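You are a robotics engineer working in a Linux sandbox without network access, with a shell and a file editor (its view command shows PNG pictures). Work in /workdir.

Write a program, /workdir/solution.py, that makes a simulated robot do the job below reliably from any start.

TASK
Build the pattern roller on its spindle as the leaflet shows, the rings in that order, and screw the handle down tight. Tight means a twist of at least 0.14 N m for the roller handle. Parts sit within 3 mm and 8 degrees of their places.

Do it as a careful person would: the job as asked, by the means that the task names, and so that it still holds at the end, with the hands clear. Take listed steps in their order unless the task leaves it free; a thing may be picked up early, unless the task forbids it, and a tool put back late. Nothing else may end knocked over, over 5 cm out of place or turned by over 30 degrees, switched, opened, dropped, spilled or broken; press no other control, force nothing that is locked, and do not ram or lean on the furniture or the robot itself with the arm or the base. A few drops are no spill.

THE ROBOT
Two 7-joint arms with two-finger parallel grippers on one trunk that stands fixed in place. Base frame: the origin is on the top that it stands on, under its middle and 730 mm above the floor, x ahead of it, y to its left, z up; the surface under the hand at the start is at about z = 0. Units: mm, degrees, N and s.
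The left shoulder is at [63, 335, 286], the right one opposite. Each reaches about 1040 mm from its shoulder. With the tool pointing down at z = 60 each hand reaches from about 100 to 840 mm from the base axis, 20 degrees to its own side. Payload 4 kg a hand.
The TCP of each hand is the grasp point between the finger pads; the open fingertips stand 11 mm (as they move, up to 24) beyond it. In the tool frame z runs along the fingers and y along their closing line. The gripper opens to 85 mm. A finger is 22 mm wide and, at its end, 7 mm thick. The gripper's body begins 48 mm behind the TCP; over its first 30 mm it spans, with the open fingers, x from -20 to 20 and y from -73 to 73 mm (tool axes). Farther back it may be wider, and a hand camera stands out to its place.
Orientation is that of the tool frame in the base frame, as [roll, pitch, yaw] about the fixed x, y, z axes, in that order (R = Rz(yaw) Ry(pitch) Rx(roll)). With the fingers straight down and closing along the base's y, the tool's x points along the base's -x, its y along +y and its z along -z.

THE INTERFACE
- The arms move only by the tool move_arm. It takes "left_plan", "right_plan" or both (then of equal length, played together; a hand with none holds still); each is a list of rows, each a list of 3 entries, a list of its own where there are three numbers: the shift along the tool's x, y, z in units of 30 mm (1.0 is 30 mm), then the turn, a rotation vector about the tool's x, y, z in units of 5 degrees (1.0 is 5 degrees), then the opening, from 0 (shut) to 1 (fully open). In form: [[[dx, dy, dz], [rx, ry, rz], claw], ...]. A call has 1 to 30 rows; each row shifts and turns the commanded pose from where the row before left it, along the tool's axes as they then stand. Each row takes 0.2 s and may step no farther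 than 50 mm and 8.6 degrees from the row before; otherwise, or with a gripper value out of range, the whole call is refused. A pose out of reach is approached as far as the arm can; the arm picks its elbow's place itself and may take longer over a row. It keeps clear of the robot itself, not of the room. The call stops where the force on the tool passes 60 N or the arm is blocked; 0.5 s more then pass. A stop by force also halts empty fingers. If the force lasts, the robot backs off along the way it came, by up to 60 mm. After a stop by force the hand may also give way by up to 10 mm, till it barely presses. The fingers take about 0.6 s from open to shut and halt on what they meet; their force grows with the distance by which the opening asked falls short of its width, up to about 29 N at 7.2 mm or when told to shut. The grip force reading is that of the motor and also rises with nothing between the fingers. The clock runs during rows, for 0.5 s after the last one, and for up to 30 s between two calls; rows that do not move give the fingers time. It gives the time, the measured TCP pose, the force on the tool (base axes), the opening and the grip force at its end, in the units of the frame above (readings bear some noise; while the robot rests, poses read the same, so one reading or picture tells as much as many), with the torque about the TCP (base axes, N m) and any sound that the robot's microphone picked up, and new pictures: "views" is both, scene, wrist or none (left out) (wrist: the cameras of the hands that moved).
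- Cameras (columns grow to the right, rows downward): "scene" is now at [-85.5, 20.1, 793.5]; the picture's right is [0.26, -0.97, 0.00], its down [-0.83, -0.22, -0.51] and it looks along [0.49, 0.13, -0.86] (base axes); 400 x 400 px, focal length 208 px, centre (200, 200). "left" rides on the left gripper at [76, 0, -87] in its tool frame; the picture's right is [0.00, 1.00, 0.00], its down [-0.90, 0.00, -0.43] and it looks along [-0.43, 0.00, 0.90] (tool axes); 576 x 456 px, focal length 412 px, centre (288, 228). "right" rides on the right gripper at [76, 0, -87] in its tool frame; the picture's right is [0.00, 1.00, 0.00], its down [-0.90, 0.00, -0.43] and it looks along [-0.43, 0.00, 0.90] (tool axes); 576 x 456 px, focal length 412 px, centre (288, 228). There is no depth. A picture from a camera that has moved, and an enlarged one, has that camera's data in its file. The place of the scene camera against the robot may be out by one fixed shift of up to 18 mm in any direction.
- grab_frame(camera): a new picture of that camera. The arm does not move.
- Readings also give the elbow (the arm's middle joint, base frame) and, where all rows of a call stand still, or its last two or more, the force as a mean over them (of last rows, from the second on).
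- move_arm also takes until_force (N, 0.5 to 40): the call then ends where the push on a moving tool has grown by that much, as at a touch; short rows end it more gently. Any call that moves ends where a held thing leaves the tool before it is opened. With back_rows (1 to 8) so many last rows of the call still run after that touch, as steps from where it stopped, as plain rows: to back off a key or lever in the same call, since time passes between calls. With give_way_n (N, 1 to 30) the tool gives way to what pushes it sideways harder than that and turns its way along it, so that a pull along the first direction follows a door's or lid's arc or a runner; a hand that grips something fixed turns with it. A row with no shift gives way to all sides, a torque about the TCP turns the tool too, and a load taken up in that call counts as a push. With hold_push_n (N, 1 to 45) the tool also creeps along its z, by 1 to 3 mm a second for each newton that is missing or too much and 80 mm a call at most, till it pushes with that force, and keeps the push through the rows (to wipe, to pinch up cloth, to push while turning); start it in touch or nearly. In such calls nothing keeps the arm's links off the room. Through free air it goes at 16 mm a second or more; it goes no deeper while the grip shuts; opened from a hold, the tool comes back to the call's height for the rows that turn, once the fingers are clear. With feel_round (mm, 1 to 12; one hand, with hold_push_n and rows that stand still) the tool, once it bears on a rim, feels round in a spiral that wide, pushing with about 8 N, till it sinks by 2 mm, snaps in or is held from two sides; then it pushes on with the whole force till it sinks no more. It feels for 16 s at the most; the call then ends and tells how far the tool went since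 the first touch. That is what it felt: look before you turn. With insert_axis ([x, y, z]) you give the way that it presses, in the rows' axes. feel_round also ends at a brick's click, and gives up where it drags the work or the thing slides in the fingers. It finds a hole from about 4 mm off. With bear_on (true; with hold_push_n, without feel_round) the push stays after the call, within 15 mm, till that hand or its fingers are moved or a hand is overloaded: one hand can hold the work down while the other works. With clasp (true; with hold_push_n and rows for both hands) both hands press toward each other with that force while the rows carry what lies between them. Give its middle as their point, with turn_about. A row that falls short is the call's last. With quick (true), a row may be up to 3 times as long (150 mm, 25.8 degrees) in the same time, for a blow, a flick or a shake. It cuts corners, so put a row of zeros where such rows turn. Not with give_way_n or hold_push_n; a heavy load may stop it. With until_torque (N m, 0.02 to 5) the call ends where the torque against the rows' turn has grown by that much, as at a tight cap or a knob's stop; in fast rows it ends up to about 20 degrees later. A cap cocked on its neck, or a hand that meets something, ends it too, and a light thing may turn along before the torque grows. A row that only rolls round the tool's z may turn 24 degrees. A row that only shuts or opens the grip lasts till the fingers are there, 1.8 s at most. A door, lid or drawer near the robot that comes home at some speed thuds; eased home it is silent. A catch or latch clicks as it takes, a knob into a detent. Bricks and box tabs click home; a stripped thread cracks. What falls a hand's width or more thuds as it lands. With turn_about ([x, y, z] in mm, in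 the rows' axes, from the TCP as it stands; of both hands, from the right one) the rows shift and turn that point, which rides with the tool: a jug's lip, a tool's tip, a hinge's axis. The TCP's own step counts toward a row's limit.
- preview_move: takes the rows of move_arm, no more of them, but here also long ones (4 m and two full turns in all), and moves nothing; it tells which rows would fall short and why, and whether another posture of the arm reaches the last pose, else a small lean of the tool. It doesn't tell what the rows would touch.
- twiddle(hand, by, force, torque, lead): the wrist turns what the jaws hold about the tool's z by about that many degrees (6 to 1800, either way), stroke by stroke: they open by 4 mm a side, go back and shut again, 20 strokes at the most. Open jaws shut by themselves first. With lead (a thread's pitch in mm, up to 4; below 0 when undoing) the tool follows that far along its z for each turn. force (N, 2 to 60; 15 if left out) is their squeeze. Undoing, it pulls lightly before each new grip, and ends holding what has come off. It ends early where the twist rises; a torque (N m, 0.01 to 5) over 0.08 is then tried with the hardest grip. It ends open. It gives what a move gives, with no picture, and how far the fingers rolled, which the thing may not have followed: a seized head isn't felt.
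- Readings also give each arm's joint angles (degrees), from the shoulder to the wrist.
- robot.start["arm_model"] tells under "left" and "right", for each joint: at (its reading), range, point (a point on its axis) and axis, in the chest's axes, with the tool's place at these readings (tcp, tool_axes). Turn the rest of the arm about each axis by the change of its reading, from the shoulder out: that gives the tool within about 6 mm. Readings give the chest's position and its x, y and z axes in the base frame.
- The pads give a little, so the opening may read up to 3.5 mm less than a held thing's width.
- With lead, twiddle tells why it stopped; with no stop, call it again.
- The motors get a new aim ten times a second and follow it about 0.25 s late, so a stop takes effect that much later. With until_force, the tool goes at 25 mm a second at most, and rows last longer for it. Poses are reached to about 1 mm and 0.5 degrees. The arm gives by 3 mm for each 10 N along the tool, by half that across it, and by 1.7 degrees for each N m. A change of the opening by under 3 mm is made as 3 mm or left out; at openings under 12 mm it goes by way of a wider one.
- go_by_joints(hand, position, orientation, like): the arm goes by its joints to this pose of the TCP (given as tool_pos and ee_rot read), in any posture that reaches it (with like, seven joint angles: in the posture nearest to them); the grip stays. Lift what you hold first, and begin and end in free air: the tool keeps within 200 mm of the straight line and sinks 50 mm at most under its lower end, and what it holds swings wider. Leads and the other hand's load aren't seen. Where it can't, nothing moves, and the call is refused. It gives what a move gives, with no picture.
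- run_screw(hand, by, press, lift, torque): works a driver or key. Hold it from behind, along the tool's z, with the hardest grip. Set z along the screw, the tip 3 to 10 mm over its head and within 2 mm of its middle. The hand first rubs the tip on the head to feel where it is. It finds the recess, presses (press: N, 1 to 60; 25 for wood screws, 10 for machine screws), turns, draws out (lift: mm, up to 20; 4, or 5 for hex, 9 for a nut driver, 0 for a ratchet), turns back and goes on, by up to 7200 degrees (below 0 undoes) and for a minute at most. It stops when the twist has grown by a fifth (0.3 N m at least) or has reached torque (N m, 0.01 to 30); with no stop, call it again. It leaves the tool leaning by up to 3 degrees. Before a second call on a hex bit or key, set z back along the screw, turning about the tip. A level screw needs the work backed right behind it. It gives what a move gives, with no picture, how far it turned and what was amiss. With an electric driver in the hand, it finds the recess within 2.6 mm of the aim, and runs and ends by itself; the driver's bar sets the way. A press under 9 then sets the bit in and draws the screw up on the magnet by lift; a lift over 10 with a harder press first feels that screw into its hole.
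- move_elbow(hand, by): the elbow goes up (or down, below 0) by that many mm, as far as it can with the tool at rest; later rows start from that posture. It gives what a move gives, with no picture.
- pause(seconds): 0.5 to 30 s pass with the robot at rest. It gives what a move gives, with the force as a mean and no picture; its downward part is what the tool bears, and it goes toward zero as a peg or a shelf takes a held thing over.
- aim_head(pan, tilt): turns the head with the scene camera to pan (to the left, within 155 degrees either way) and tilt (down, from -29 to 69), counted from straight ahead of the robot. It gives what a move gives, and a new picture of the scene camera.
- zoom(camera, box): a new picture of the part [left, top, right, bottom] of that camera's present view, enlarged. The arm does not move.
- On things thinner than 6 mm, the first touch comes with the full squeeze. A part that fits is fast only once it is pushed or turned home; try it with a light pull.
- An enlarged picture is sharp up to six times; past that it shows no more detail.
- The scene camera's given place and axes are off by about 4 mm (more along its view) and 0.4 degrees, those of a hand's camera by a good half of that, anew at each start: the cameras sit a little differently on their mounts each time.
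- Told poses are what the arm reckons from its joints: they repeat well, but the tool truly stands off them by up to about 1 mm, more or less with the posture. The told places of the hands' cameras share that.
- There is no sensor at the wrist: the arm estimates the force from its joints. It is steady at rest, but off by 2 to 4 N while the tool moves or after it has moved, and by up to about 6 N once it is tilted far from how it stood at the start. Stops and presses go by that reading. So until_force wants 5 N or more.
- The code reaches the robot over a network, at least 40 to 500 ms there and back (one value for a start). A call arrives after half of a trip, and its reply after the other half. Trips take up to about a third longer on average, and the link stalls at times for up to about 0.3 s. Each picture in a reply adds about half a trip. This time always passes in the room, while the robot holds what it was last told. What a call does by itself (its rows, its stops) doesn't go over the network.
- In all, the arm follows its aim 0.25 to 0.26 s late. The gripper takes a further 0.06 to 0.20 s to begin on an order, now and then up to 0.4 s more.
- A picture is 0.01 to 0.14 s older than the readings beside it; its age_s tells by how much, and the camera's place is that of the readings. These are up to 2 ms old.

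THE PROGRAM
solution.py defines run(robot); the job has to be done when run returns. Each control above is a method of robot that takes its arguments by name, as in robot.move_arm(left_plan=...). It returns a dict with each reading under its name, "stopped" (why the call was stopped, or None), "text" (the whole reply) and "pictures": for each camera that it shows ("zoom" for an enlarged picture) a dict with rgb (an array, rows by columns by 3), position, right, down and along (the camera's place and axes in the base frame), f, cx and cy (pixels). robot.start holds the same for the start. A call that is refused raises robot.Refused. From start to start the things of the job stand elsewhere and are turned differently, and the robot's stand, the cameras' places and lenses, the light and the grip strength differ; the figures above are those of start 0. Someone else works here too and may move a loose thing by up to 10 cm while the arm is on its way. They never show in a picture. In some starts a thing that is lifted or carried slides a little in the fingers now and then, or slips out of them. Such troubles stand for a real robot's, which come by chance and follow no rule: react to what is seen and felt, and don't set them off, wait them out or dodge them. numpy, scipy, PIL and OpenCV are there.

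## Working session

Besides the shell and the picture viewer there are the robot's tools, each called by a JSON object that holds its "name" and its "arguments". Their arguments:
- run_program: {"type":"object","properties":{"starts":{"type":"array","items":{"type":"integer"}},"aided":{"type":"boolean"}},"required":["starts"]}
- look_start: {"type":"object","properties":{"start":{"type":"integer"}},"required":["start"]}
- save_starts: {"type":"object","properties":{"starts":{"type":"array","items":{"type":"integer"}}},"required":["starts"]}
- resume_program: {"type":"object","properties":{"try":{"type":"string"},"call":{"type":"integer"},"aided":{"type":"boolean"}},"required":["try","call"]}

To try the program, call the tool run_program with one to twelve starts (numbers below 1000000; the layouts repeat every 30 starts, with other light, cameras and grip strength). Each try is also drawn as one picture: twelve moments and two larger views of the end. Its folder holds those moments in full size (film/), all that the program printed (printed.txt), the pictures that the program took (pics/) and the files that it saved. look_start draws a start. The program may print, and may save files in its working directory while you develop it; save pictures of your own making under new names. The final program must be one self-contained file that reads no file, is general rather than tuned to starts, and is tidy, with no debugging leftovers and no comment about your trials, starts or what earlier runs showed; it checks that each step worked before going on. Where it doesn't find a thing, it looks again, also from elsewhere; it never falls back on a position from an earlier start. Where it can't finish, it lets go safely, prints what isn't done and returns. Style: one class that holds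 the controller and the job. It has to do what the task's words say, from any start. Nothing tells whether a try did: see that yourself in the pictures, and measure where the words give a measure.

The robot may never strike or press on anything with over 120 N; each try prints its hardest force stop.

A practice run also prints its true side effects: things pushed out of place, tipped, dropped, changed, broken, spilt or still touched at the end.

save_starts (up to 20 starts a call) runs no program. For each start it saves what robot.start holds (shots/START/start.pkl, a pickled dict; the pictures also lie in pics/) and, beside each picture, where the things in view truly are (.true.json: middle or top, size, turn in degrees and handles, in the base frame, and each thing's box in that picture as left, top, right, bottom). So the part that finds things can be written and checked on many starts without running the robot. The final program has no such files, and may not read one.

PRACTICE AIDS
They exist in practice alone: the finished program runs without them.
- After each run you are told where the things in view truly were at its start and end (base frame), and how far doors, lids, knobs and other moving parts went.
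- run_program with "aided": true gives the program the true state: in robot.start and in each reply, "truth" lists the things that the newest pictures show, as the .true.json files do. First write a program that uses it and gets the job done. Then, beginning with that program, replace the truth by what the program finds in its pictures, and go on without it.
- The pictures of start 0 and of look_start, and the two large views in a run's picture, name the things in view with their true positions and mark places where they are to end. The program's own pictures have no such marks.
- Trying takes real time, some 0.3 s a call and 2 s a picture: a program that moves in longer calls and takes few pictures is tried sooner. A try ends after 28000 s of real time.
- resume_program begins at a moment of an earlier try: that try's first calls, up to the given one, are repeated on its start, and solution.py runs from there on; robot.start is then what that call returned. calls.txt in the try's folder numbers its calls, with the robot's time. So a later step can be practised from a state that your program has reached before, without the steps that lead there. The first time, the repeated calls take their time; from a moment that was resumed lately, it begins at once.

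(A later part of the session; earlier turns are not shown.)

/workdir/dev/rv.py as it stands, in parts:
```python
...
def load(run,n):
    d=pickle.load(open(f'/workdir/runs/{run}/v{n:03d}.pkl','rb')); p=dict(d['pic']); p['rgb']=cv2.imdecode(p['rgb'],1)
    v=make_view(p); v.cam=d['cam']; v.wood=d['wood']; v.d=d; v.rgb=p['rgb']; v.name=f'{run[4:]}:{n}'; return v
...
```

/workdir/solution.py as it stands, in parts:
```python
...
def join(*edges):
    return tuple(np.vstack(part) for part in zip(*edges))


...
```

{"name": "run_program", "arguments": {"starts": [1020,1021,1022,1023,1024,1025,1026,1027,1028,1029,1030,1031]}}

```text
start 1020: the program ran to its end; ended at 867 s after 479 calls; force stops 0; side effects: none; picture: runs/025_start1020/film.png
truly, at the start (base frame, mm): blue guide ring middle [226.0, -126.0, 17.0], turned 21.0 degrees; leaf pattern ring middle [196.0, 258.0, 17.0], turned 123.0 degrees; daisy pattern ring middle [254.0, 98.0, 20.0], turned 54.0 degrees; wave pattern ring middle [278.0, 284.0, 20.0], turned 46.0 degrees; leaf pattern ring middle [354.0, -56.0, 20.0], turned 32.0 degrees; daisy pattern ring middle [314.0, 180.0, 20.0], turned -122.0 degrees; wave pattern ring middle [443.0, 51.0, 20.0], turned -166.0 degrees; blue guide ring middle [395.0, 367.0, 5.0], turned -179.0 degrees; brass collar middle [438.0, 118.0, 17.0], turned 30.0 degrees; roller handle middle [512.0, -25.0, 12.0], turned -16.0 degrees; roller spindle middle [343.0, 75.0, 121.0], turned -90.0 degrees; green guide ring middle [433.0, -105.0, 17.0], turned -90.0 degrees; pattern roller ware board middle [343.0, 75.0, 34.0], turned -90.0 degrees; green guide ring middle [433.0, 255.0, 17.0], turned -90.0 degrees; pattern roller leaflet middle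 [610.0, 285.0, 133.0], turned -88.0 degrees
truly, at the end (base frame, mm): blue guide ring middle [343.0, 75.0, 96.0], turned -180.0 degrees; leaf pattern ring middle [343.0, 75.0, 153.0], turned 179.0 degrees; daisy pattern ring middle [343.0, 76.0, 123.0], turned -90.0 degrees; wave pattern ring middle [343.0, 75.0, 183.0], turned -92.0 degrees; leaf pattern ring middle [343.0, 76.0, 108.0], turned -180.0 degrees; daisy pattern ring middle [343.0, 75.0, 168.0], turned 179.0 degrees; wave pattern ring middle [343.0, 76.0, 138.0], turned -90.0 degrees; blue guide ring middle [343.0, 76.0, 196.0], turned 88.0 degrees; brass collar middle [343.0, 76.0, 206.0], turned -27.0 degrees; roller handle middle [343.0, 75.0, 245.0], turned -158.0 degrees; black tray middle [238.0, -675.0, 15.0], turned -90.0 degrees; blue peg stamp middle [388.0, -715.0, 31.0], turned -90.0 degrees
The roller is built and its handle is tight.

start 1021: the program ran to its end; ended at 794 s after 470 calls; force stops 0; side effects: none; picture: runs/025_start1021/film.png
truly, at the start (base frame, mm): blue guide ring middle [200.0, -152.0, 16.0], turned -44.0 degrees; leaf pattern ring middle [194.0, -42.0, 16.0], turned 177.0 degrees; daisy pattern ring middle [324.0, -122.0, 20.0], turned -70.0 degrees; wave pattern ring middle [231.0, 145.0, 20.0], turned 135.0 degrees; leaf pattern ring middle [418.0, -15.0, 20.0], turned 158.0 degrees; daisy pattern ring middle [341.0, 39.0, 20.0], turned 97.0 degrees; wave pattern ring middle [487.0, -131.0, 18.0], turned 86.0 degrees; blue guide ring middle [396.0, 286.0, 5.0], turned 23.0 degrees; brass collar middle [275.0, -199.0, 17.0], turned -102.0 degrees; roller handle middle [456.0, -74.0, 24.0], turned 7.0 degrees; roller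 spindle middle [343.0, -25.0, 121.0], turned -90.0 degrees; green guide ring middle [433.0, -205.0, 17.0], turned -90.0 degrees; pattern roller leaflet middle [620.0, 221.0, 133.0], turned -89.0 degrees; green guide ring middle [433.0, 155.0, 17.0], turned -90.0 degrees; pattern roller ware board middle [343.0, -25.0, 34.0], turned -90.0 degrees
truly, at the end (base frame, mm): blue guide ring middle [343.0, -25.0, 96.0], turned -91.0 degrees; leaf pattern ring middle [343.0, -25.0, 153.0], turned 179.0 degrees; daisy pattern ring middle [343.0, -25.0, 168.0], turned 89.0 degrees; wave pattern ring middle [343.0, -24.0, 183.0], turned 88.0 degrees; leaf pattern ring middle [343.0, -25.0, 108.0], turned 89.0 degrees; daisy pattern ring middle [343.0, -25.0, 123.0], turned -2.0 degrees; wave pattern ring middle [343.0, -24.0, 138.0], turned 89.0 degrees; blue guide ring middle [343.0, -25.0, 196.0], turned -93.0 degrees; brass collar middle [344.0, -24.0, 206.0], turned -86.0 degrees; roller handle middle [343.0, -25.0, 245.0], turned -70.0 degrees; black tray middle [238.0, -775.0, 15.0], turned -90.0 degrees
The roller is built and its handle is tight.

start 1022: the program ran to its end; ended at 870 s after 509 calls; force stops 0; side effects: none; picture: runs/025_start1022/film.png
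truly, at the start (base frame, mm): blue guide ring middle [225.0, -67.0, 17.0], turned 124.0 degrees; leaf pattern ring middle [254.0, 152.0, 20.0], turned -127.0 degrees; daisy pattern ring middle [371.0, 45.0, 20.0], turned 33.0 degrees; wave pattern ring middle [269.0, 286.0, 20.0], turned 63.0 degrees; leaf pattern ring middle [475.0, 94.0, 20.0], turned -60.0 degrees; daisy pattern ring middle [343.0, 222.0, 20.0], turned -90.0 degrees; wave pattern ring middle [229.0, 30.0, 20.0], turned -113.0 degrees; blue guide ring middle [353.0, 350.0, 15.0], turned -118.0 degrees; brass collar middle [402.0, 162.0, 17.0], turned 98.0 degrees; roller handle middle [452.0, 8.0, 24.0], turned 143.0 degrees; roller spindle middle [343.0, 125.0, 121.0], turned -90.0 degrees; green guide ring middle [433.0, -55.0, 17.0], turned -90.0 degrees; pattern roller ware board middle [343.0, 125.0, 34.0], turned -90.0 degrees; green guide ring middle [433.0, 305.0, 17.0], turned -90.0 degrees
truly, at the end (base frame, mm): blue guide ring middle [342.0, 125.0, 96.0], turned -92.0 degrees; leaf pattern ring middle [343.0, 125.0, 108.0], turned 88.0 degrees; daisy pattern ring middle [343.0, 125.0, 123.0], turned 178.0 degrees; wave pattern ring middle [343.0, 125.0, 183.0], turned -95.0 degrees; leaf pattern ring middle [343.0, 125.0, 153.0], turned -93.0 degrees; daisy pattern ring middle [343.0, 125.0, 168.0], turned 176.0 degrees; wave pattern ring middle [343.0, 125.0, 138.0], turned 88.0 degrees; blue guide ring middle [343.0, 125.0, 196.0], turned 85.0 degrees; brass collar middle [342.0, 125.0, 206.0], turned 32.0 degrees; roller handle middle [343.0, 125.0, 245.0], turned -59.0 degrees; black tray middle [238.0, -625.0, 15.0], turned -90.0 degrees; blue peg stamp middle [388.0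, -665.0, 31.0], turned -90.0 degrees; red peg stamp middle [388.0, -720.0, 31.0], turned -90.0 degrees
The roller is built and its handle is tight.

start 1023: the program ran to its end; ended at 921 s after 510 calls; force stops 0; side effects: none; picture: runs/025_start1023/film.png
truly, at the start (base frame, mm): blue guide ring middle [296.0, -288.0, 17.0], turned 175.0 degrees; leaf pattern ring middle [195.0, 136.0, 16.0], turned 54.0 degrees; daisy pattern ring middle [254.0, -139.0, 20.0], turned 113.0 degrees; wave pattern ring middle [199.0, 37.0, 18.0], turned -40.0 degrees; leaf pattern ring middle [412.0, -93.0, 20.0], turned -87.0 degrees; daisy pattern ring middle [327.0, 33.0, 20.0], turned -109.0 degrees; wave pattern ring middle [227.0, -45.0, 20.0], turned -9.0 degrees; blue guide ring middle [343.0, 105.0, 17.0], turned -90.0 degrees; brass collar middle [402.0, 21.0, 17.0], turned -164.0 degrees; roller handle middle [371.0, -259.0, 24.0], turned 168.0 degrees; pattern roller leaflet middle [603.0, 132.0, 133.0], turned -91.0 degrees; roller spindle middle [343.0, -75.0, 121.0], turned -90.0 degrees; green guide ring middle [433.0, 105.0, 17.0], turned -90.0 degrees; green guide ring middle [433.0, -255.0, 17.0], turned -90.0 degrees; pattern roller ware board middle [343.0, -75.0, 34.0], turned -90.0 degrees; stout former middle [428.0, -753.0, 21.0], turned -90.0 degrees
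truly, at the end (base frame, mm): blue guide ring middle [344.0, -75.0, 196.0], turned -94.0 degrees; leaf pattern ring middle [344.0, -75.0, 153.0], turned -3.0 degrees; daisy pattern ring middle [344.0, -75.0, 168.0], turned -3.0 degrees; wave pattern ring middle [344.0, -75.0, 183.0], turned 177.0 degrees; leaf pattern ring middle [344.0, -75.0, 108.0], turned -91.0 degrees; daisy pattern ring middle [344.0, -75.0, 123.0], turned 177.0 degrees; wave pattern ring middle [344.0, -75.0, 138.0], turned -94.0 degrees; blue guide ring middle [344.0, -75.0, 96.0], turned -91.0 degrees; brass collar middle [343.0, -74.0, 206.0], turned -159.0 degrees; roller handle middle [344.0, -75.0, 245.0], turned 167.0 degrees
brass collar: the right arm stopped: stopped in row 2 (right hand): the held thing left the tool; the commanded pose is now the measured one
The roller is built and its handle is tight.

start 1024: the program ran to its end; ended at 914 s after 449 calls; force stops 0; side effects: none; picture: runs/025_start1024/film.png
truly, at the start (base frame, mm): blue guide ring middle [303.0, -163.0, 17.0], turned 93.0 degrees; leaf pattern ring middle [314.0, 197.0, 20.0], turned -84.0 degrees; daisy pattern ring middle [227.0, -24.0, 20.0], turned 61.0 degrees; wave pattern ring middle [423.0, 56.0, 20.0], turned 158.0 degrees; leaf pattern ring middle [339.0, -87.0, 20.0], turned 20.0 degrees; daisy pattern ring middle [343.0, 122.0, 20.0], turned -90.0 degrees; wave pattern ring middle [283.0, 89.0, 20.0], turned -94.0 degrees; blue guide ring middle [393.0, 316.0, 5.0], turned 34.0 degrees; brass collar middle [433.0, 122.0, 17.0], turned -90.0 degrees; roller handle middle [466.0, -41.0, 24.0], turned 135.0 degrees; roller spindle middle [343.0, 25.0, 121.0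], turned -90.0 degrees; pattern roller ware board middle [343.0, 25.0, 34.0], turned -90.0 degrees; green guide ring middle [433.0, 205.0, 17.0], turned -90.0 degrees; green guide ring middle [433.0, -155.0, 17.0], turned -90.0 degrees
truly, at the end (base frame, mm): blue guide ring middle [343.0, 25.0, 96.0], turned -180.0 degrees; leaf pattern ring middle [343.0, 25.0, 153.0], turned 178.0 degrees; daisy pattern ring middle [344.0, 26.0, 168.0], turned -90.0 degrees; wave pattern ring middle [344.0, 25.0, 138.0], turned 179.0 degrees; leaf pattern ring middle [344.0, 25.0, 108.0], turned 180.0 degrees; daisy pattern ring middle [344.0, 25.0, 123.0], turned -90.0 degrees; wave pattern ring middle [344.0, 26.0, 183.0], turned 178.0 degrees; blue guide ring middle [344.0, 26.0, 196.0], turned -93.0 degrees; brass collar middle [344.0, 26.0, 206.0], turned 155.0 degrees; roller handle middle [344.0, 26.0, 245.0], turned -72.0 degrees; black tray middle [238.0, -725.0, 15.0], turned -90.0 degrees
The roller is built and its handle is tight.

start 1025: the program ran to its end; ended at 771 s after 493 calls; force stops 0; side effects: none; picture: runs/025_start1025/film.png
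truly, at the start (base frame, mm): blue guide ring middle [275.0, -48.0, 17.0], turned 4.0 degrees; leaf pattern ring middle [196.0, 207.0, 17.0], turned -56.0 degrees; daisy pattern ring middle [275.0, 208.0, 20.0], turned 84.0 degrees; wave pattern ring middle [349.0, 103.0, 20.0], turned -166.0 degrees; leaf pattern ring middle [253.0, 33.0, 20.0], turned 23.0 degrees; daisy pattern ring middle [423.0, 51.0, 20.0], turned 94.0 degrees; wave pattern ring middle [310.0, -164.0, 20.0], turned -34.0 degrees; blue guide ring middle [363.0, 223.0, 17.0], turned -91.0 degrees; brass collar middle [220.0, 95.0, 17.0], turned 176.0 degrees; roller handle middle [437.0, -13.0, 24.0], turned 115.0 degrees; pattern roller leaflet middle [604.0, 317.0, 133.0], turned -89.0 degrees; roller spindle middle [343.0, 25.0, 121.0], turned -90.0 degrees; green guide ring middle [433.0, -155.0, 17.0], turned -90.0 degrees; green guide ring middle [433.0, 205.0, 17.0], turned -90.0 degrees; pattern roller ware board middle [343.0, 25.0, 34.0], turned -90.0 degrees
truly, at the end (base frame, mm): blue guide ring middle [343.0, 25.0, 96.0], turned -93.0 degrees; leaf pattern ring middle [343.0, 25.0, 153.0], turned 176.0 degrees; daisy pattern ring middle [343.0, 25.0, 168.0], turned -5.0 degrees; wave pattern ring middle [343.0, 25.0, 138.0], turned 176.0 degrees; leaf pattern ring middle [343.0, 25.0, 108.0], turned -93.0 degrees; daisy pattern ring middle [343.0, 25.0, 123.0], turned 86.0 degrees; wave pattern ring middle [343.0, 25.0, 183.0], turned 86.0 degrees; blue guide ring middle [343.0, 25.0, 196.0], turned 173.0 degrees; brass collar middle [342.0, 25.0, 206.0], turned 170.0 degrees; roller handle middle [343.0, 25.0, 245.0], turned -74.0 degrees; black tray middle [238.0,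 -725.0, 15.0], turned -90.0 degrees
The roller is built and its handle is tight.

start 1026: the program ran to its end; ended at 934 s after 505 calls; force stops 0; side effects: none; picture: runs/025_start1026/film.png
truly, at the start (base frame, mm): blue guide ring middle [468.0, -10.0, 17.0], turned 106.0 degrees; leaf pattern ring middle [235.0, 254.0, 16.0], turned 103.0 degrees; daisy pattern ring middle [235.0, -181.0, 20.0], turned -1.0 degrees; wave pattern ring middle [227.0, 0.0, 20.0], turned 80.0 degrees; leaf pattern ring middle [197.0, -98.0, 17.0], turned 167.0 degrees; daisy pattern ring middle [474.0, 65.0, 20.0], turned 102.0 degrees; wave pattern ring middle [272.0, -92.0, 20.0], turned 135.0 degrees; blue guide ring middle [343.0, 205.0, 17.0], turned -90.0 degrees; roller handle middle [340.0, 121.0, 24.0], turned -151.0 degrees; roller spindle middle [343.0, 25.0, 121.0], turned -90.0 degrees; green guide ring middle [433.0, -155.0, 17.0], turned -90.0 degrees; green guide ring middle [433.0, 205.0, 17.0], turned -90.0 degrees; pattern roller ware board middle [343.0, 25.0, 34.0], turned -90.0 degrees; pattern roller leaflet middle [610.0, 358.0, 133.0], turned -86.0 degrees
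truly, at the end (base frame, mm): blue guide ring middle [343.0, 26.0, 96.0], turned 179.0 degrees; leaf pattern ring middle [343.0, 25.0, 153.0], turned 88.0 degrees; daisy pattern ring middle [344.0, 25.0, 168.0], turned -2.0 degrees; wave pattern ring middle [343.0, 25.0, 138.0], turned 179.0 degrees; leaf pattern ring middle [343.0, 25.0, 108.0], turned -91.0 degrees; daisy pattern ring middle [343.0, 25.0, 123.0], turned -1.0 degrees; wave pattern ring middle [343.0, 25.0, 183.0], turned 177.0 degrees; blue guide ring middle [343.0, 25.0, 196.0], turned 178.0 degrees; brass collar middle [343.0, 25.0, 206.0], turned -97.0 degrees; roller handle middle [343.0, 25.0, 245.0], turned -72.0 degrees; black tray middle [238.0, -725.0, 15.0], turned -90.0 degrees
leaf pattern ring: it has been moved
The roller is built and its handle is tight.

start 1027: the program ran to its end; ended at 876 s after 517 calls; force stops 0; side effects: none; picture: runs/025_start1027/film.png
truly, at the start (base frame, mm): blue guide ring middle [200.0, -145.0, 16.0], turned -128.0 degrees; leaf pattern ring middle [270.0, 109.0, 20.0], turned -94.0 degrees; daisy pattern ring middle [453.0, -68.0, 20.0], turned 152.0 degrees; wave pattern ring middle [215.0, 43.0, 20.0], turned -167.0 degrees; leaf pattern ring middle [325.0, -54.0, 20.0], turned -124.0 degrees; daisy pattern ring middle [454.0, 17.0, 20.0], turned 138.0 degrees; wave pattern ring middle [332.0, -174.0, 20.0], turned 176.0 degrees; blue guide ring middle [413.0, 279.0, 5.0], turned 6.0 degrees; brass collar middle [373.0, 129.0, 17.0], turned 61.0 degrees; roller handle middle [272.0, 23.0, 24.0], turned -51.0 degrees; roller spindle middle [343.0, 25.0, 121.0], turned -90.0 degrees; green guide ring middle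 [433.0, -155.0, 17.0], turned -90.0 degrees; pattern roller ware board middle [343.0, 25.0, 34.0], turned -90.0 degrees; green guide ring middle [433.0, 205.0, 17.0], turned -90.0 degrees; pattern roller leaflet middle [614.0, 238.0, 133.0], turned -90.0 degrees
truly, at the end (base frame, mm): blue guide ring middle [343.0, 25.0, 96.0], turned 176.0 degrees; leaf pattern ring middle [343.0, 25.0, 153.0], turned 176.0 degrees; daisy pattern ring middle [343.0, 25.0, 168.0], turned 176.0 degrees; wave pattern ring middle [343.0, 25.0, 138.0], turned -93.0 degrees; leaf pattern ring middle [343.0, 25.0, 108.0], turned -92.0 degrees; daisy pattern ring middle [343.0, 25.0, 123.0], turned 87.0 degrees; wave pattern ring middle [343.0, 25.0, 183.0], turned 176.0 degrees; blue guide ring middle [343.0, 25.0, 196.0], turned -95.0 degrees; brass collar middle [343.0, 25.0, 206.0], turned -87.0 degrees; roller handle middle [343.0, 25.0, 245.0], turned -76.0 degrees; black tray middle [238.0, -725.0, 15.0], turned -90.0 degrees
setting the handle on: the left arm stopped: stopped in row 2 (left hand): the held thing left the tool; the commanded pose is now the measured one
The roller is built and its handle is tight.

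start 1028: the program ran to its end; ended at 893 s after 468 calls; force stops 0; side effects: none; picture: runs/025_start1028/film.png
truly, at the start (base frame, mm): blue guide ring middle [204.0, -239.0, 16.0], turned -112.0 degrees; leaf pattern ring middle [222.0, 194.0, 20.0], turned 163.0 degrees; daisy pattern ring middle [215.0, -87.0, 20.0], turned -178.0 degrees; wave pattern ring middle [231.0, 14.0, 20.0], turned 88.0 degrees; leaf pattern ring middle [492.0, -107.0, 16.0], turned 117.0 degrees; daisy pattern ring middle [326.0, 43.0, 20.0], turned -176.0 degrees; wave pattern ring middle [321.0, -175.0, 20.0], turned 113.0 degrees; blue guide ring middle [332.0, 109.0, 17.0], turned 92.0 degrees; brass collar middle [225.0, 108.0, 17.0], turned 167.0 degrees; roller handle middle [468.0, -21.0, 24.0], turned 108.0 degrees; roller spindle middle [343.0, -25.0, 121.0], turned -90.0 degrees; green guide ring middle [433.0, 155.0, 17.0], turned -90.0 degrees; pattern roller ware board middle [343.0, -25.0, 34.0], turned -90.0 degrees; green guide ring middle [433.0, -205.0, 17.0], turned -90.0 degrees; pattern roller leaflet middle [625.0, 237.0, 133.0], turned -89.0 degrees
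truly, at the end (base frame, mm): blue guide ring middle [343.0, -25.0, 196.0], turned -98.0 degrees; leaf pattern ring middle [343.0, -25.0, 153.0], turned 84.0 degrees; daisy pattern ring middle [343.0, -25.0, 168.0], turned 84.0 degrees; wave pattern ring middle [343.0, -25.0, 138.0], turned -5.0 degrees; leaf pattern ring middle [343.0, -25.0, 108.0], turned 176.0 degrees; daisy pattern ring middle [343.0, -25.0, 123.0], turned 176.0 degrees; wave pattern ring middle [343.0, -25.0, 183.0], turned -97.0 degrees; blue guide ring middle [343.0, -25.0, 96.0], turned 86.0 degrees; brass collar middle [343.0, -25.0, 206.0], turned 167.0 degrees; roller handle middle [343.0, -25.0, 245.0], turned -102.0 degrees; black tray middle [238.0, -775.0, 15.0], turned -90.0 degrees
The roller is built and its handle is tight.

start 1029: the program ran to its end; ended at 811 s after 484 calls; force stops 0; side effects: none; picture: runs/025_start1029/film.png
truly, at the start (base frame, mm): blue guide ring middle [145.0, -191.0, 14.0], turned 116.0 degrees; leaf pattern ring middle [174.0, 252.0, 17.0], turned 85.0 degrees; daisy pattern ring middle [430.0, 25.0, 20.0], turned -85.0 degrees; wave pattern ring middle [364.0, 50.0, 20.0], turned 10.0 degrees; leaf pattern ring middle [234.0, -81.0, 20.0], turned -76.0 degrees; daisy pattern ring middle [219.0, 4.0, 20.0], turned 47.0 degrees; wave pattern ring middle [313.0, -177.0, 20.0], turned 96.0 degrees; blue guide ring middle [305.0, 160.0, 17.0], turned 81.0 degrees; brass collar middle [420.0, 117.0, 17.0], turned 171.0 degrees; roller handle middle [157.0, -11.0, 24.0], turned 171.0 degrees; roller spindle middle [293.0, 25.0, 121.0], turned -90.0 degrees; green guide ring middle [383.0, -155.0, 17.0], turned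 -90.0 degrees; green guide ring middle [383.0, 205.0, 17.0], turned -90.0 degrees; pattern roller leaflet middle [568.0, 316.0, 133.0], turned -91.0 degrees; pattern roller ware board middle [293.0, 25.0, 34.0], turned -90.0 degrees
truly, at the end (base frame, mm): blue guide ring middle [293.0, 25.0, 196.0], turned 84.0 degrees; leaf pattern ring middle [293.0, 25.0, 153.0], turned 88.0 degrees; daisy pattern ring middle [293.0, 25.0, 168.0], turned -3.0 degrees; wave pattern ring middle [293.0, 25.0, 138.0], turned -1.0 degrees; leaf pattern ring middle [293.0, 25.0, 108.0], turned 178.0 degrees; daisy pattern ring middle [293.0, 25.0, 123.0], turned -93.0 degrees; wave pattern ring middle [293.0, 25.0, 183.0], turned 177.0 degrees; blue guide ring middle [293.0, 25.0, 96.0], turned 87.0 degrees; brass collar middle [293.0, 26.0, 206.0], turned 56.0 degrees; roller handle middle [293.0, 25.0, 245.0], turned -74.0 degrees; black tray middle [188.0, -725.0, 15.0], turned -90.0 degrees; blue peg stamp middle [338.0, -765.0, 31.0], turned -90.0 degrees; stout former middle [378.0, -653.0, 21.0], turned -90.0 degrees; slim former middle [378.0, -696.0, 15.0], turned -90.0 degrees
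leaf pattern ring: it is not in the fingers
The roller is built and its handle is tight.

start 1030: the program ran to its end; ended at 836 s after 517 calls; force stops 0; side effects: none; picture: runs/025_start1030/film.png
truly, at the start (base frame, mm): blue guide ring middle [273.0, -250.0, 15.0], turned 158.0 degrees; leaf pattern ring middle [238.0, 204.0, 16.0], turned 169.0 degrees; daisy pattern ring middle [489.0, -132.0, 17.0], turned -156.0 degrees; wave pattern ring middle [219.0, 83.0, 20.0], turned -7.0 degrees; leaf pattern ring middle [476.0, -21.0, 20.0], turned -32.0 degrees; daisy pattern ring middle [329.0, 60.0, 20.0], turned -166.0 degrees; wave pattern ring middle [274.0, -122.0, 20.0], turned 170.0 degrees; blue guide ring middle [434.0, 242.0, 5.0], turned 26.0 degrees; brass collar middle [339.0, -147.0, 17.0], turned 172.0 degrees; roller handle middle [269.0, -40.0, 24.0], turned 60.0 degrees; roller spindle middle [343.0, -25.0, 121.0], turned -90.0 degrees; green guide ring middle [433.0, 155.0, 17.0], turned -90.0 degrees; pattern roller leaflet middle [614.0, 259.0, 133.0], turned -89.0 degrees; pattern roller ware board middle [343.0, -25.0, 34.0], turned -90.0 degrees; green guide ring middle [433.0, -205.0, 17.0], turned -90.0 degrees
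truly, at the end (base frame, mm): blue guide ring middle [341.0, -26.0, 96.0], turned 1.0 degrees; leaf pattern ring middle [341.0, -25.0, 153.0], turned -179.0 degrees; daisy pattern ring middle [341.0, -25.0, 168.0], turned -89.0 degrees; wave pattern ring middle [341.0, -25.0, 183.0], turned -89.0 degrees; leaf pattern ring middle [341.0, -26.0, 108.0], turned 1.0 degrees; daisy pattern ring middle [341.0, -25.0, 123.0], turned -178.0 degrees; wave pattern ring middle [341.0, -26.0, 138.0], turned -87.0 degrees; blue guide ring middle [341.0, -25.0, 196.0], turned -90.0 degrees; brass collar middle [341.0, -25.0, 206.0], turned -178.0 degrees; roller handle middle [341.0, -26.0, 245.0], turned -66.0 degrees; black tray middle [238.0, -775.0, 15.0], turned -90.0 degrees
daisy pattern ring: it has been moved
daisy pattern ring: it has been moved
daisy pattern ring: it found no way there; nothing moved
The roller is built and its handle is tight.

start 1031: the program ran to its end; ended at 964 s after 509 calls; force stops 0; side effects: none; picture: runs/025_start1031/film.png
truly, at the start (base frame, mm): blue guide ring middle [222.0, -99.0, 17.0], turned 159.0 degrees; leaf pattern ring middle [267.0, 219.0, 20.0], turned 73.0 degrees; daisy pattern ring middle [257.0, 19.0, 20.0], turned -109.0 degrees; wave pattern ring middle [228.0, 135.0, 20.0], turned -18.0 degrees; leaf pattern ring middle [491.0, 131.0, 16.0], turned -81.0 degrees; daisy pattern ring middle [390.0, 111.0, 20.0], turned 134.0 degrees; wave pattern ring middle [332.0, -47.0, 20.0], turned 128.0 degrees; blue guide ring middle [356.0, 207.0, 17.0], turned -18.0 degrees; brass collar middle [431.0, 30.0, 17.0], turned 122.0 degrees; roller handle middle [424.0, -34.0, 24.0],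 turned 15.0 degrees; roller spindle middle [343.0, 25.0, 121.0], turned -90.0 degrees; green guide ring middle [433.0, 205.0, 17.0], turned -90.0 degrees; pattern roller leaflet middle [628.0, 295.0, 133.0], turned -90.0 degrees; pattern roller ware board middle [343.0, 25.0, 34.0], turned -90.0 degrees; green guide ring middle [433.0, -155.0, 17.0], turned -90.0 degrees
truly, at the end (base frame, mm): blue guide ring middle [343.0, 25.0, 96.0], turned 0.0 degrees; blue guide ring middle [344.0, 26.0, 196.0], turned 179.0 degrees; brass collar middle [344.0, 26.0, 206.0], turned 69.0 degrees; roller handle middle [344.0, 26.0, 245.0], turned -66.0 degrees; black tray middle [238.0, -725.0, 15.0], turned -90.0 degrees
setting the handle on: it has been moved
The roller is built and its handle is tight.
```

```bash
cd /workdir; cp solution.py dev/final_025.py; cd dev; cat > yw.py <<'E'
from rv import *
w=lambda a:(a+45)%90-45
for r in sorted(glob.glob('/workdir/runs/02[134]*')):
    t=open(r+'/log.txt').read()
    if 'pull_tight True' not in t: continue
    b=t.split('#### step 11')[1]; ns=[int(x) for x in re.findall(r'fit on_spindle \[(\d+)\]',b)]
    idle=float(re.findall(r'pull_tight True idle (\S+)',b)[0]); tq=float(re.findall(r'roll tq (\S+)',b)[-1])-idle
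    out=[]
    for n in (ns[0],ns[-1]):
        tr=pickle.load(open(f'{r}/v{n:03d}.pkl','rb'))['truth']+pickle.load(open(f'{r}/v{n-1:03d}.pkl','rb'))['truth']
        rings={round(x['centre'][2]):w(x['yaw']) for x in tr if 'ring' in x['name'] and x['centre'][2]>90}
        g=lambda k:next((w(x['yaw']) for x in tr if k in x['name']),None)
        out.append('sp %s bd %s rings %s'%(g('spindle'),g('ware board'),[int(rings[k]) for k in sorted(rings)]))
    print(r.split('/')[-1],'%.2f'%tq,' | '.join(out))
E
python3 yw.py
```

```text
021_start67 0.41 sp 0.0 bd 0.0 rings [3, 1, 1, 1, 1, 1, 1, 0] | sp 0.0 bd 0.0 rings [1, -1, -1, 0, -1, -1, -1, -1, -1]
021_start71 0.43 sp 0.0 bd 0.0 rings [0, -2, 0, 1, 0, 0, 0, 1] | sp 0.0 bd 0.0 rings [-1, -2, 0, 0, -1, -1, 0, 0, -2]
021_start72 0.50 sp -2.0 bd 0.0 rings [0, 0, 1, 0, -1, 0, 0, -1] | sp 0.0 bd 0.0 rings [-2, -2, -1, -2, -3, -2, -2, -2, -2]
021_start73 0.49 sp -1.0 bd 0.0 rings [-1, -1, 0, 0, -1, -1, 0, 0] | sp 0.0 bd 0.0 rings [-3, -3, -1, -1, -2, -2, -1, -2, -3]
021_start74 0.51 sp -2.0 bd 0.0 rings [0, 0, -1, 0, 0, 0, 1, 0] | sp 0.0 bd 0.0 rings [-2, -2, -3, -2, -2, -2, -1, -2, -2]
021_start80 0.38 sp -2.0 bd 0.0 rings [0, 0, 0, 0, 2, 1, 0, 1] | sp -1.0 bd 0.0 rings [-2, -2, -2, -2, 0, -1, -2, -1, -5]
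021_start81 0.45 sp -2.0 bd 0.0 rings [0, 0, 0, 0, 0, 1, 0, 0] | sp 0.0 bd 0.0 rings [-2, -2, -2, -2, -2, -1, -2, -2, -1]
021_start82 0.39 sp -1.0 bd 0.0 rings [0, 0, 0, 0, 0, 0, 0, 0] | sp 0.0 bd 0.0 rings [0, -1, -1, -1, -1, -1, -1, -1, -2]
021_start83 0.42 sp -2.0 bd 0.0 rings [-2, 0, -1, -1, 0, 0, 0, 1] | sp -2.0 bd 0.0 rings [-4, -2, -3, -3, -2, -1, -2, 0, -5]
021_start84 0.67 sp -2.0 bd 0.0 rings [0, 1, -1, -1, -1, -1, -1, 0] | sp -3.0 bd 0.0 rings [-3, -2, -4, -5, -5, -6, -7, -8]
023_start100 0.47 sp -2.0 bd 0.0 rings [-2, -2, -2, -2, -2, -2, -1, -2] | sp -2.0 bd 0.0 rings [-2, -2, -2, -3, -3, -5, -5, -6]
023_start105 0.46 sp -2.0 bd 0.0 rings [-2, -2, -2, -1, -2, -3, -2, -3] | sp -2.0 bd 0.0 rings [-3, -3, -4, -3, -4, -6, -5, -6]
023_start106 0.40 sp 0.0 bd 0.0 rings [-1, 0, 0, 0, 0, 1, 1, -1] | sp 0.0 bd 0.0 rings [-1, 0, 0, 0, 0, 0, 0, -2]
023_start90 0.41 sp -1.0 bd 0.0 rings [-1, -2, -2, -2, -2, -1, -2, -1] | sp 0.0 bd 0.0 rings [0, -1, -1, -1, -1, 0, -1, -1]
023_start91 0.82 sp -1.0 bd 0.0 rings [0, -1, 0, 0, 0, -1, -2, -1] | sp -2.0 bd 0.0 rings [-1, -3, -2, -3, -3, -5, -6, -6]
023_start92 0.57 sp -1.0 bd 0.0 rings [1, -1, -1, -3, -2, -1, -1, -1] | sp -2.0 bd 0.0 rings [-1, -4, -4, -6, -6, -5, -6, -7]
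023_start93 0.47 sp -1.0 bd 0.0 rings [2, -1, -1, -1, -1, -1, 0, -1] | sp -2.0 bd 0.0 rings [-1, -4, -5, -5, -5, -5, -5, -6]
023_start95 0.47 sp -1.0 bd 0.0 rings [-2, -2, -3, -1, -1, -1, -1, -2] | sp -1.0 bd 0.0 rings [-1, -2, -3, -1, -2, -2, -2, -4]
023_start96 0.39 sp -1.0 bd 0.0 rings [-1, -1, -1, -1, -1, -1, -1, -1] | sp -2.0 bd 0.0 rings [-2, -2, -2, -2, -2, -3, -3, -4]
023_start98 0.46 sp -1.0 bd 0.0 rings [-2, 0, -1, -1, 0, -1, -1, 0] | sp -2.0 bd 0.0 rings [-3, -1, -3, -4, -2, -4, -4, -4]
023_start99 0.55 sp -1.0 bd 0.0 rings [-1, -1, -1, -1, -1, -1, -1, 0] | sp -2.0 bd 0.0 rings [-3, -3, -4, -4, -4, -4, -4, -4]
024_start108 0.46 sp -1.0 bd 0.0 rings [-1, -2, -2, -2, 0, -2, -2, -1] | sp 0.0 bd 0.0 rings [1, 0, 0, -1, 1, -1, -1, -1]
024_start109 0.58 sp 0.0 bd 0.0 rings [0, 0, 0, 1, 0, 0, -2, 1] | sp -2.0 bd 0.0 rings [-2, -2, -2, -1, -2, -3, -4, -2]
024_start114 0.51 sp -1.0 bd 0.0 rings [-2, -1, -1, -1, -1, -1, -1, -1] | sp 0.0 bd 0.0 rings [-1, 0, -1, -1, -1, -2, -3, -4]
024_start115 0.61 sp 0.0 bd 0.0 rings [1, 1, 1, 0, 0, 0, 0, 1] | sp 0.0 bd 0.0 rings [1, 1, 1, 0, -1, -1, -1, -1]
024_start117 0.46 sp -2.0 bd 0.0 rings [-2, -2, -1, -2, -2, -2, -2, -2] | sp -2.0 bd 0.0 rings [-3, -3, -2, -3, -2, -3, -4, -4]
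024_start118 0.48 sp -1.0 bd 0.0 rings [-1, -1, -1, -1, -1, -3, -2, -1] | sp -2.0 bd 0.0 rings [-2, -2, -2, -2, -2, -4, -4, -4]
024_start119 0.48 sp -1.0 bd 0.0 rings [-2, -1, -2, 0, -1, -1, -1, -2] | sp 0.0 bd 0.0 rings [0, 0, -1, 1, -1, -1, -1, -2]
024_start137 0.43 sp -1.0 bd 0.0 rings [-2, -1, -1, -1, -1, -1, -2, -1] | sp 0.0 bd 0.0 rings [-2, -1, -1, -2, -2, -3, -4, -4]
024_start97 0.50 sp 0.0 bd 0.0 rings [-1, -2, -2, -2, -1, -1, -1, -1] | sp 0.0 bd 0.0 rings [0, -1, -2, -2, -1, -1, -1, -2]
```

View /workdir/runs/025_start1028/film.png

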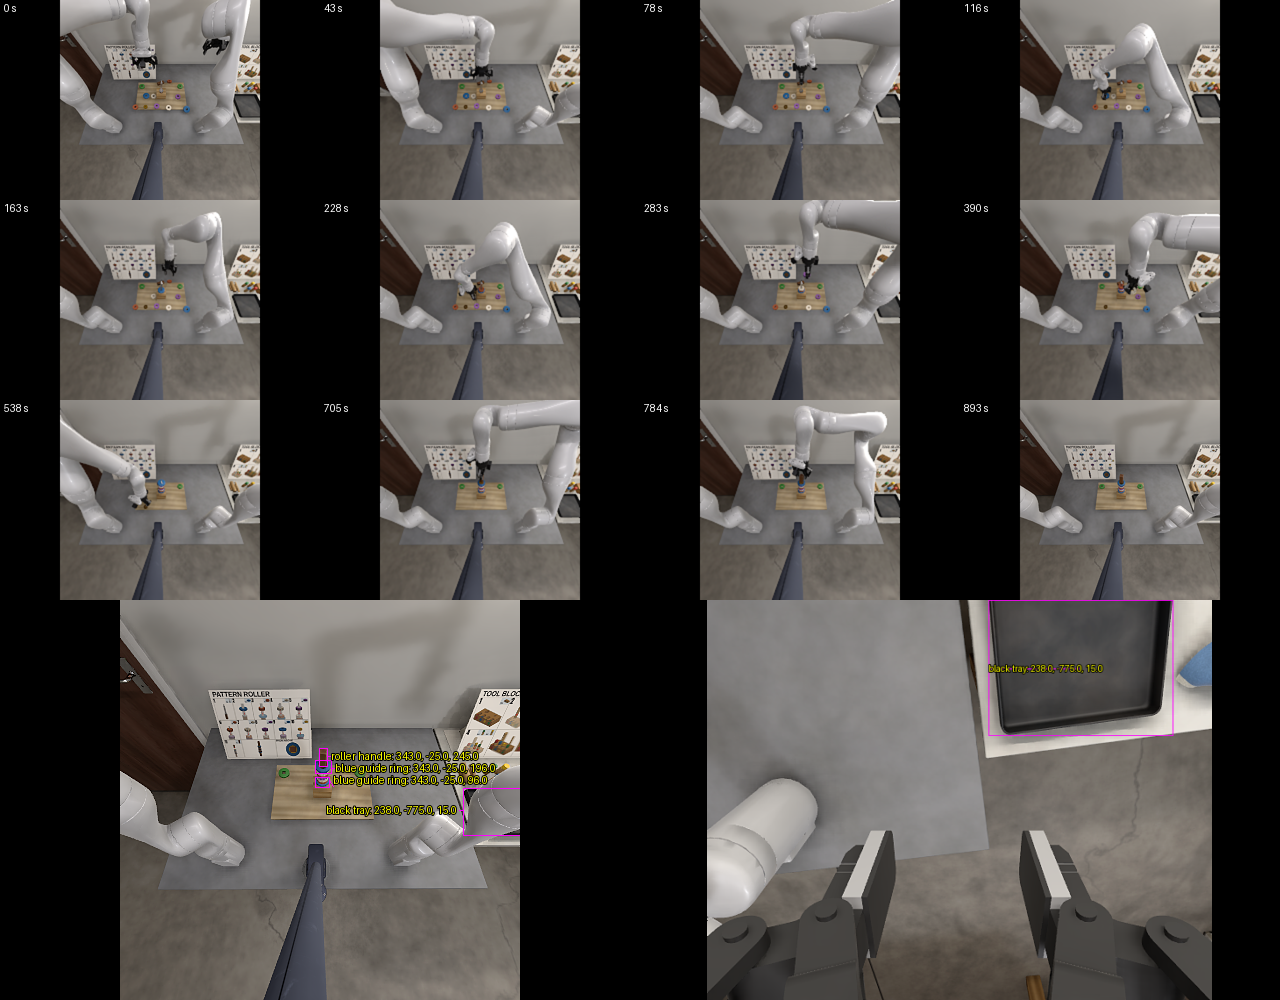

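```bash
cd /workdir && ls && cmp solution.py dev/final_025.py && echo same && cat src/mk.sh && wc -l src/*.py
```

```text
__pycache__
dev
pics
runs
shots
solution.py
src
start0
same
#!/bin/bash
cd /workdir/src; cat a_head.py b_job.py > core.py
if [ "$1" = final ]; then cp core.py ../solution.py; else cat core.py hook.py $2 > ../solution.py; fi
python3 -m py_compile ../solution.py
   555 src/a_head.py
   675 src/b_job.py
  1230 src/core.py
    93 src/hook.py
    33 src/x1.py
     7 src/x2.py
    32 src/x3.py
  2625 total
```

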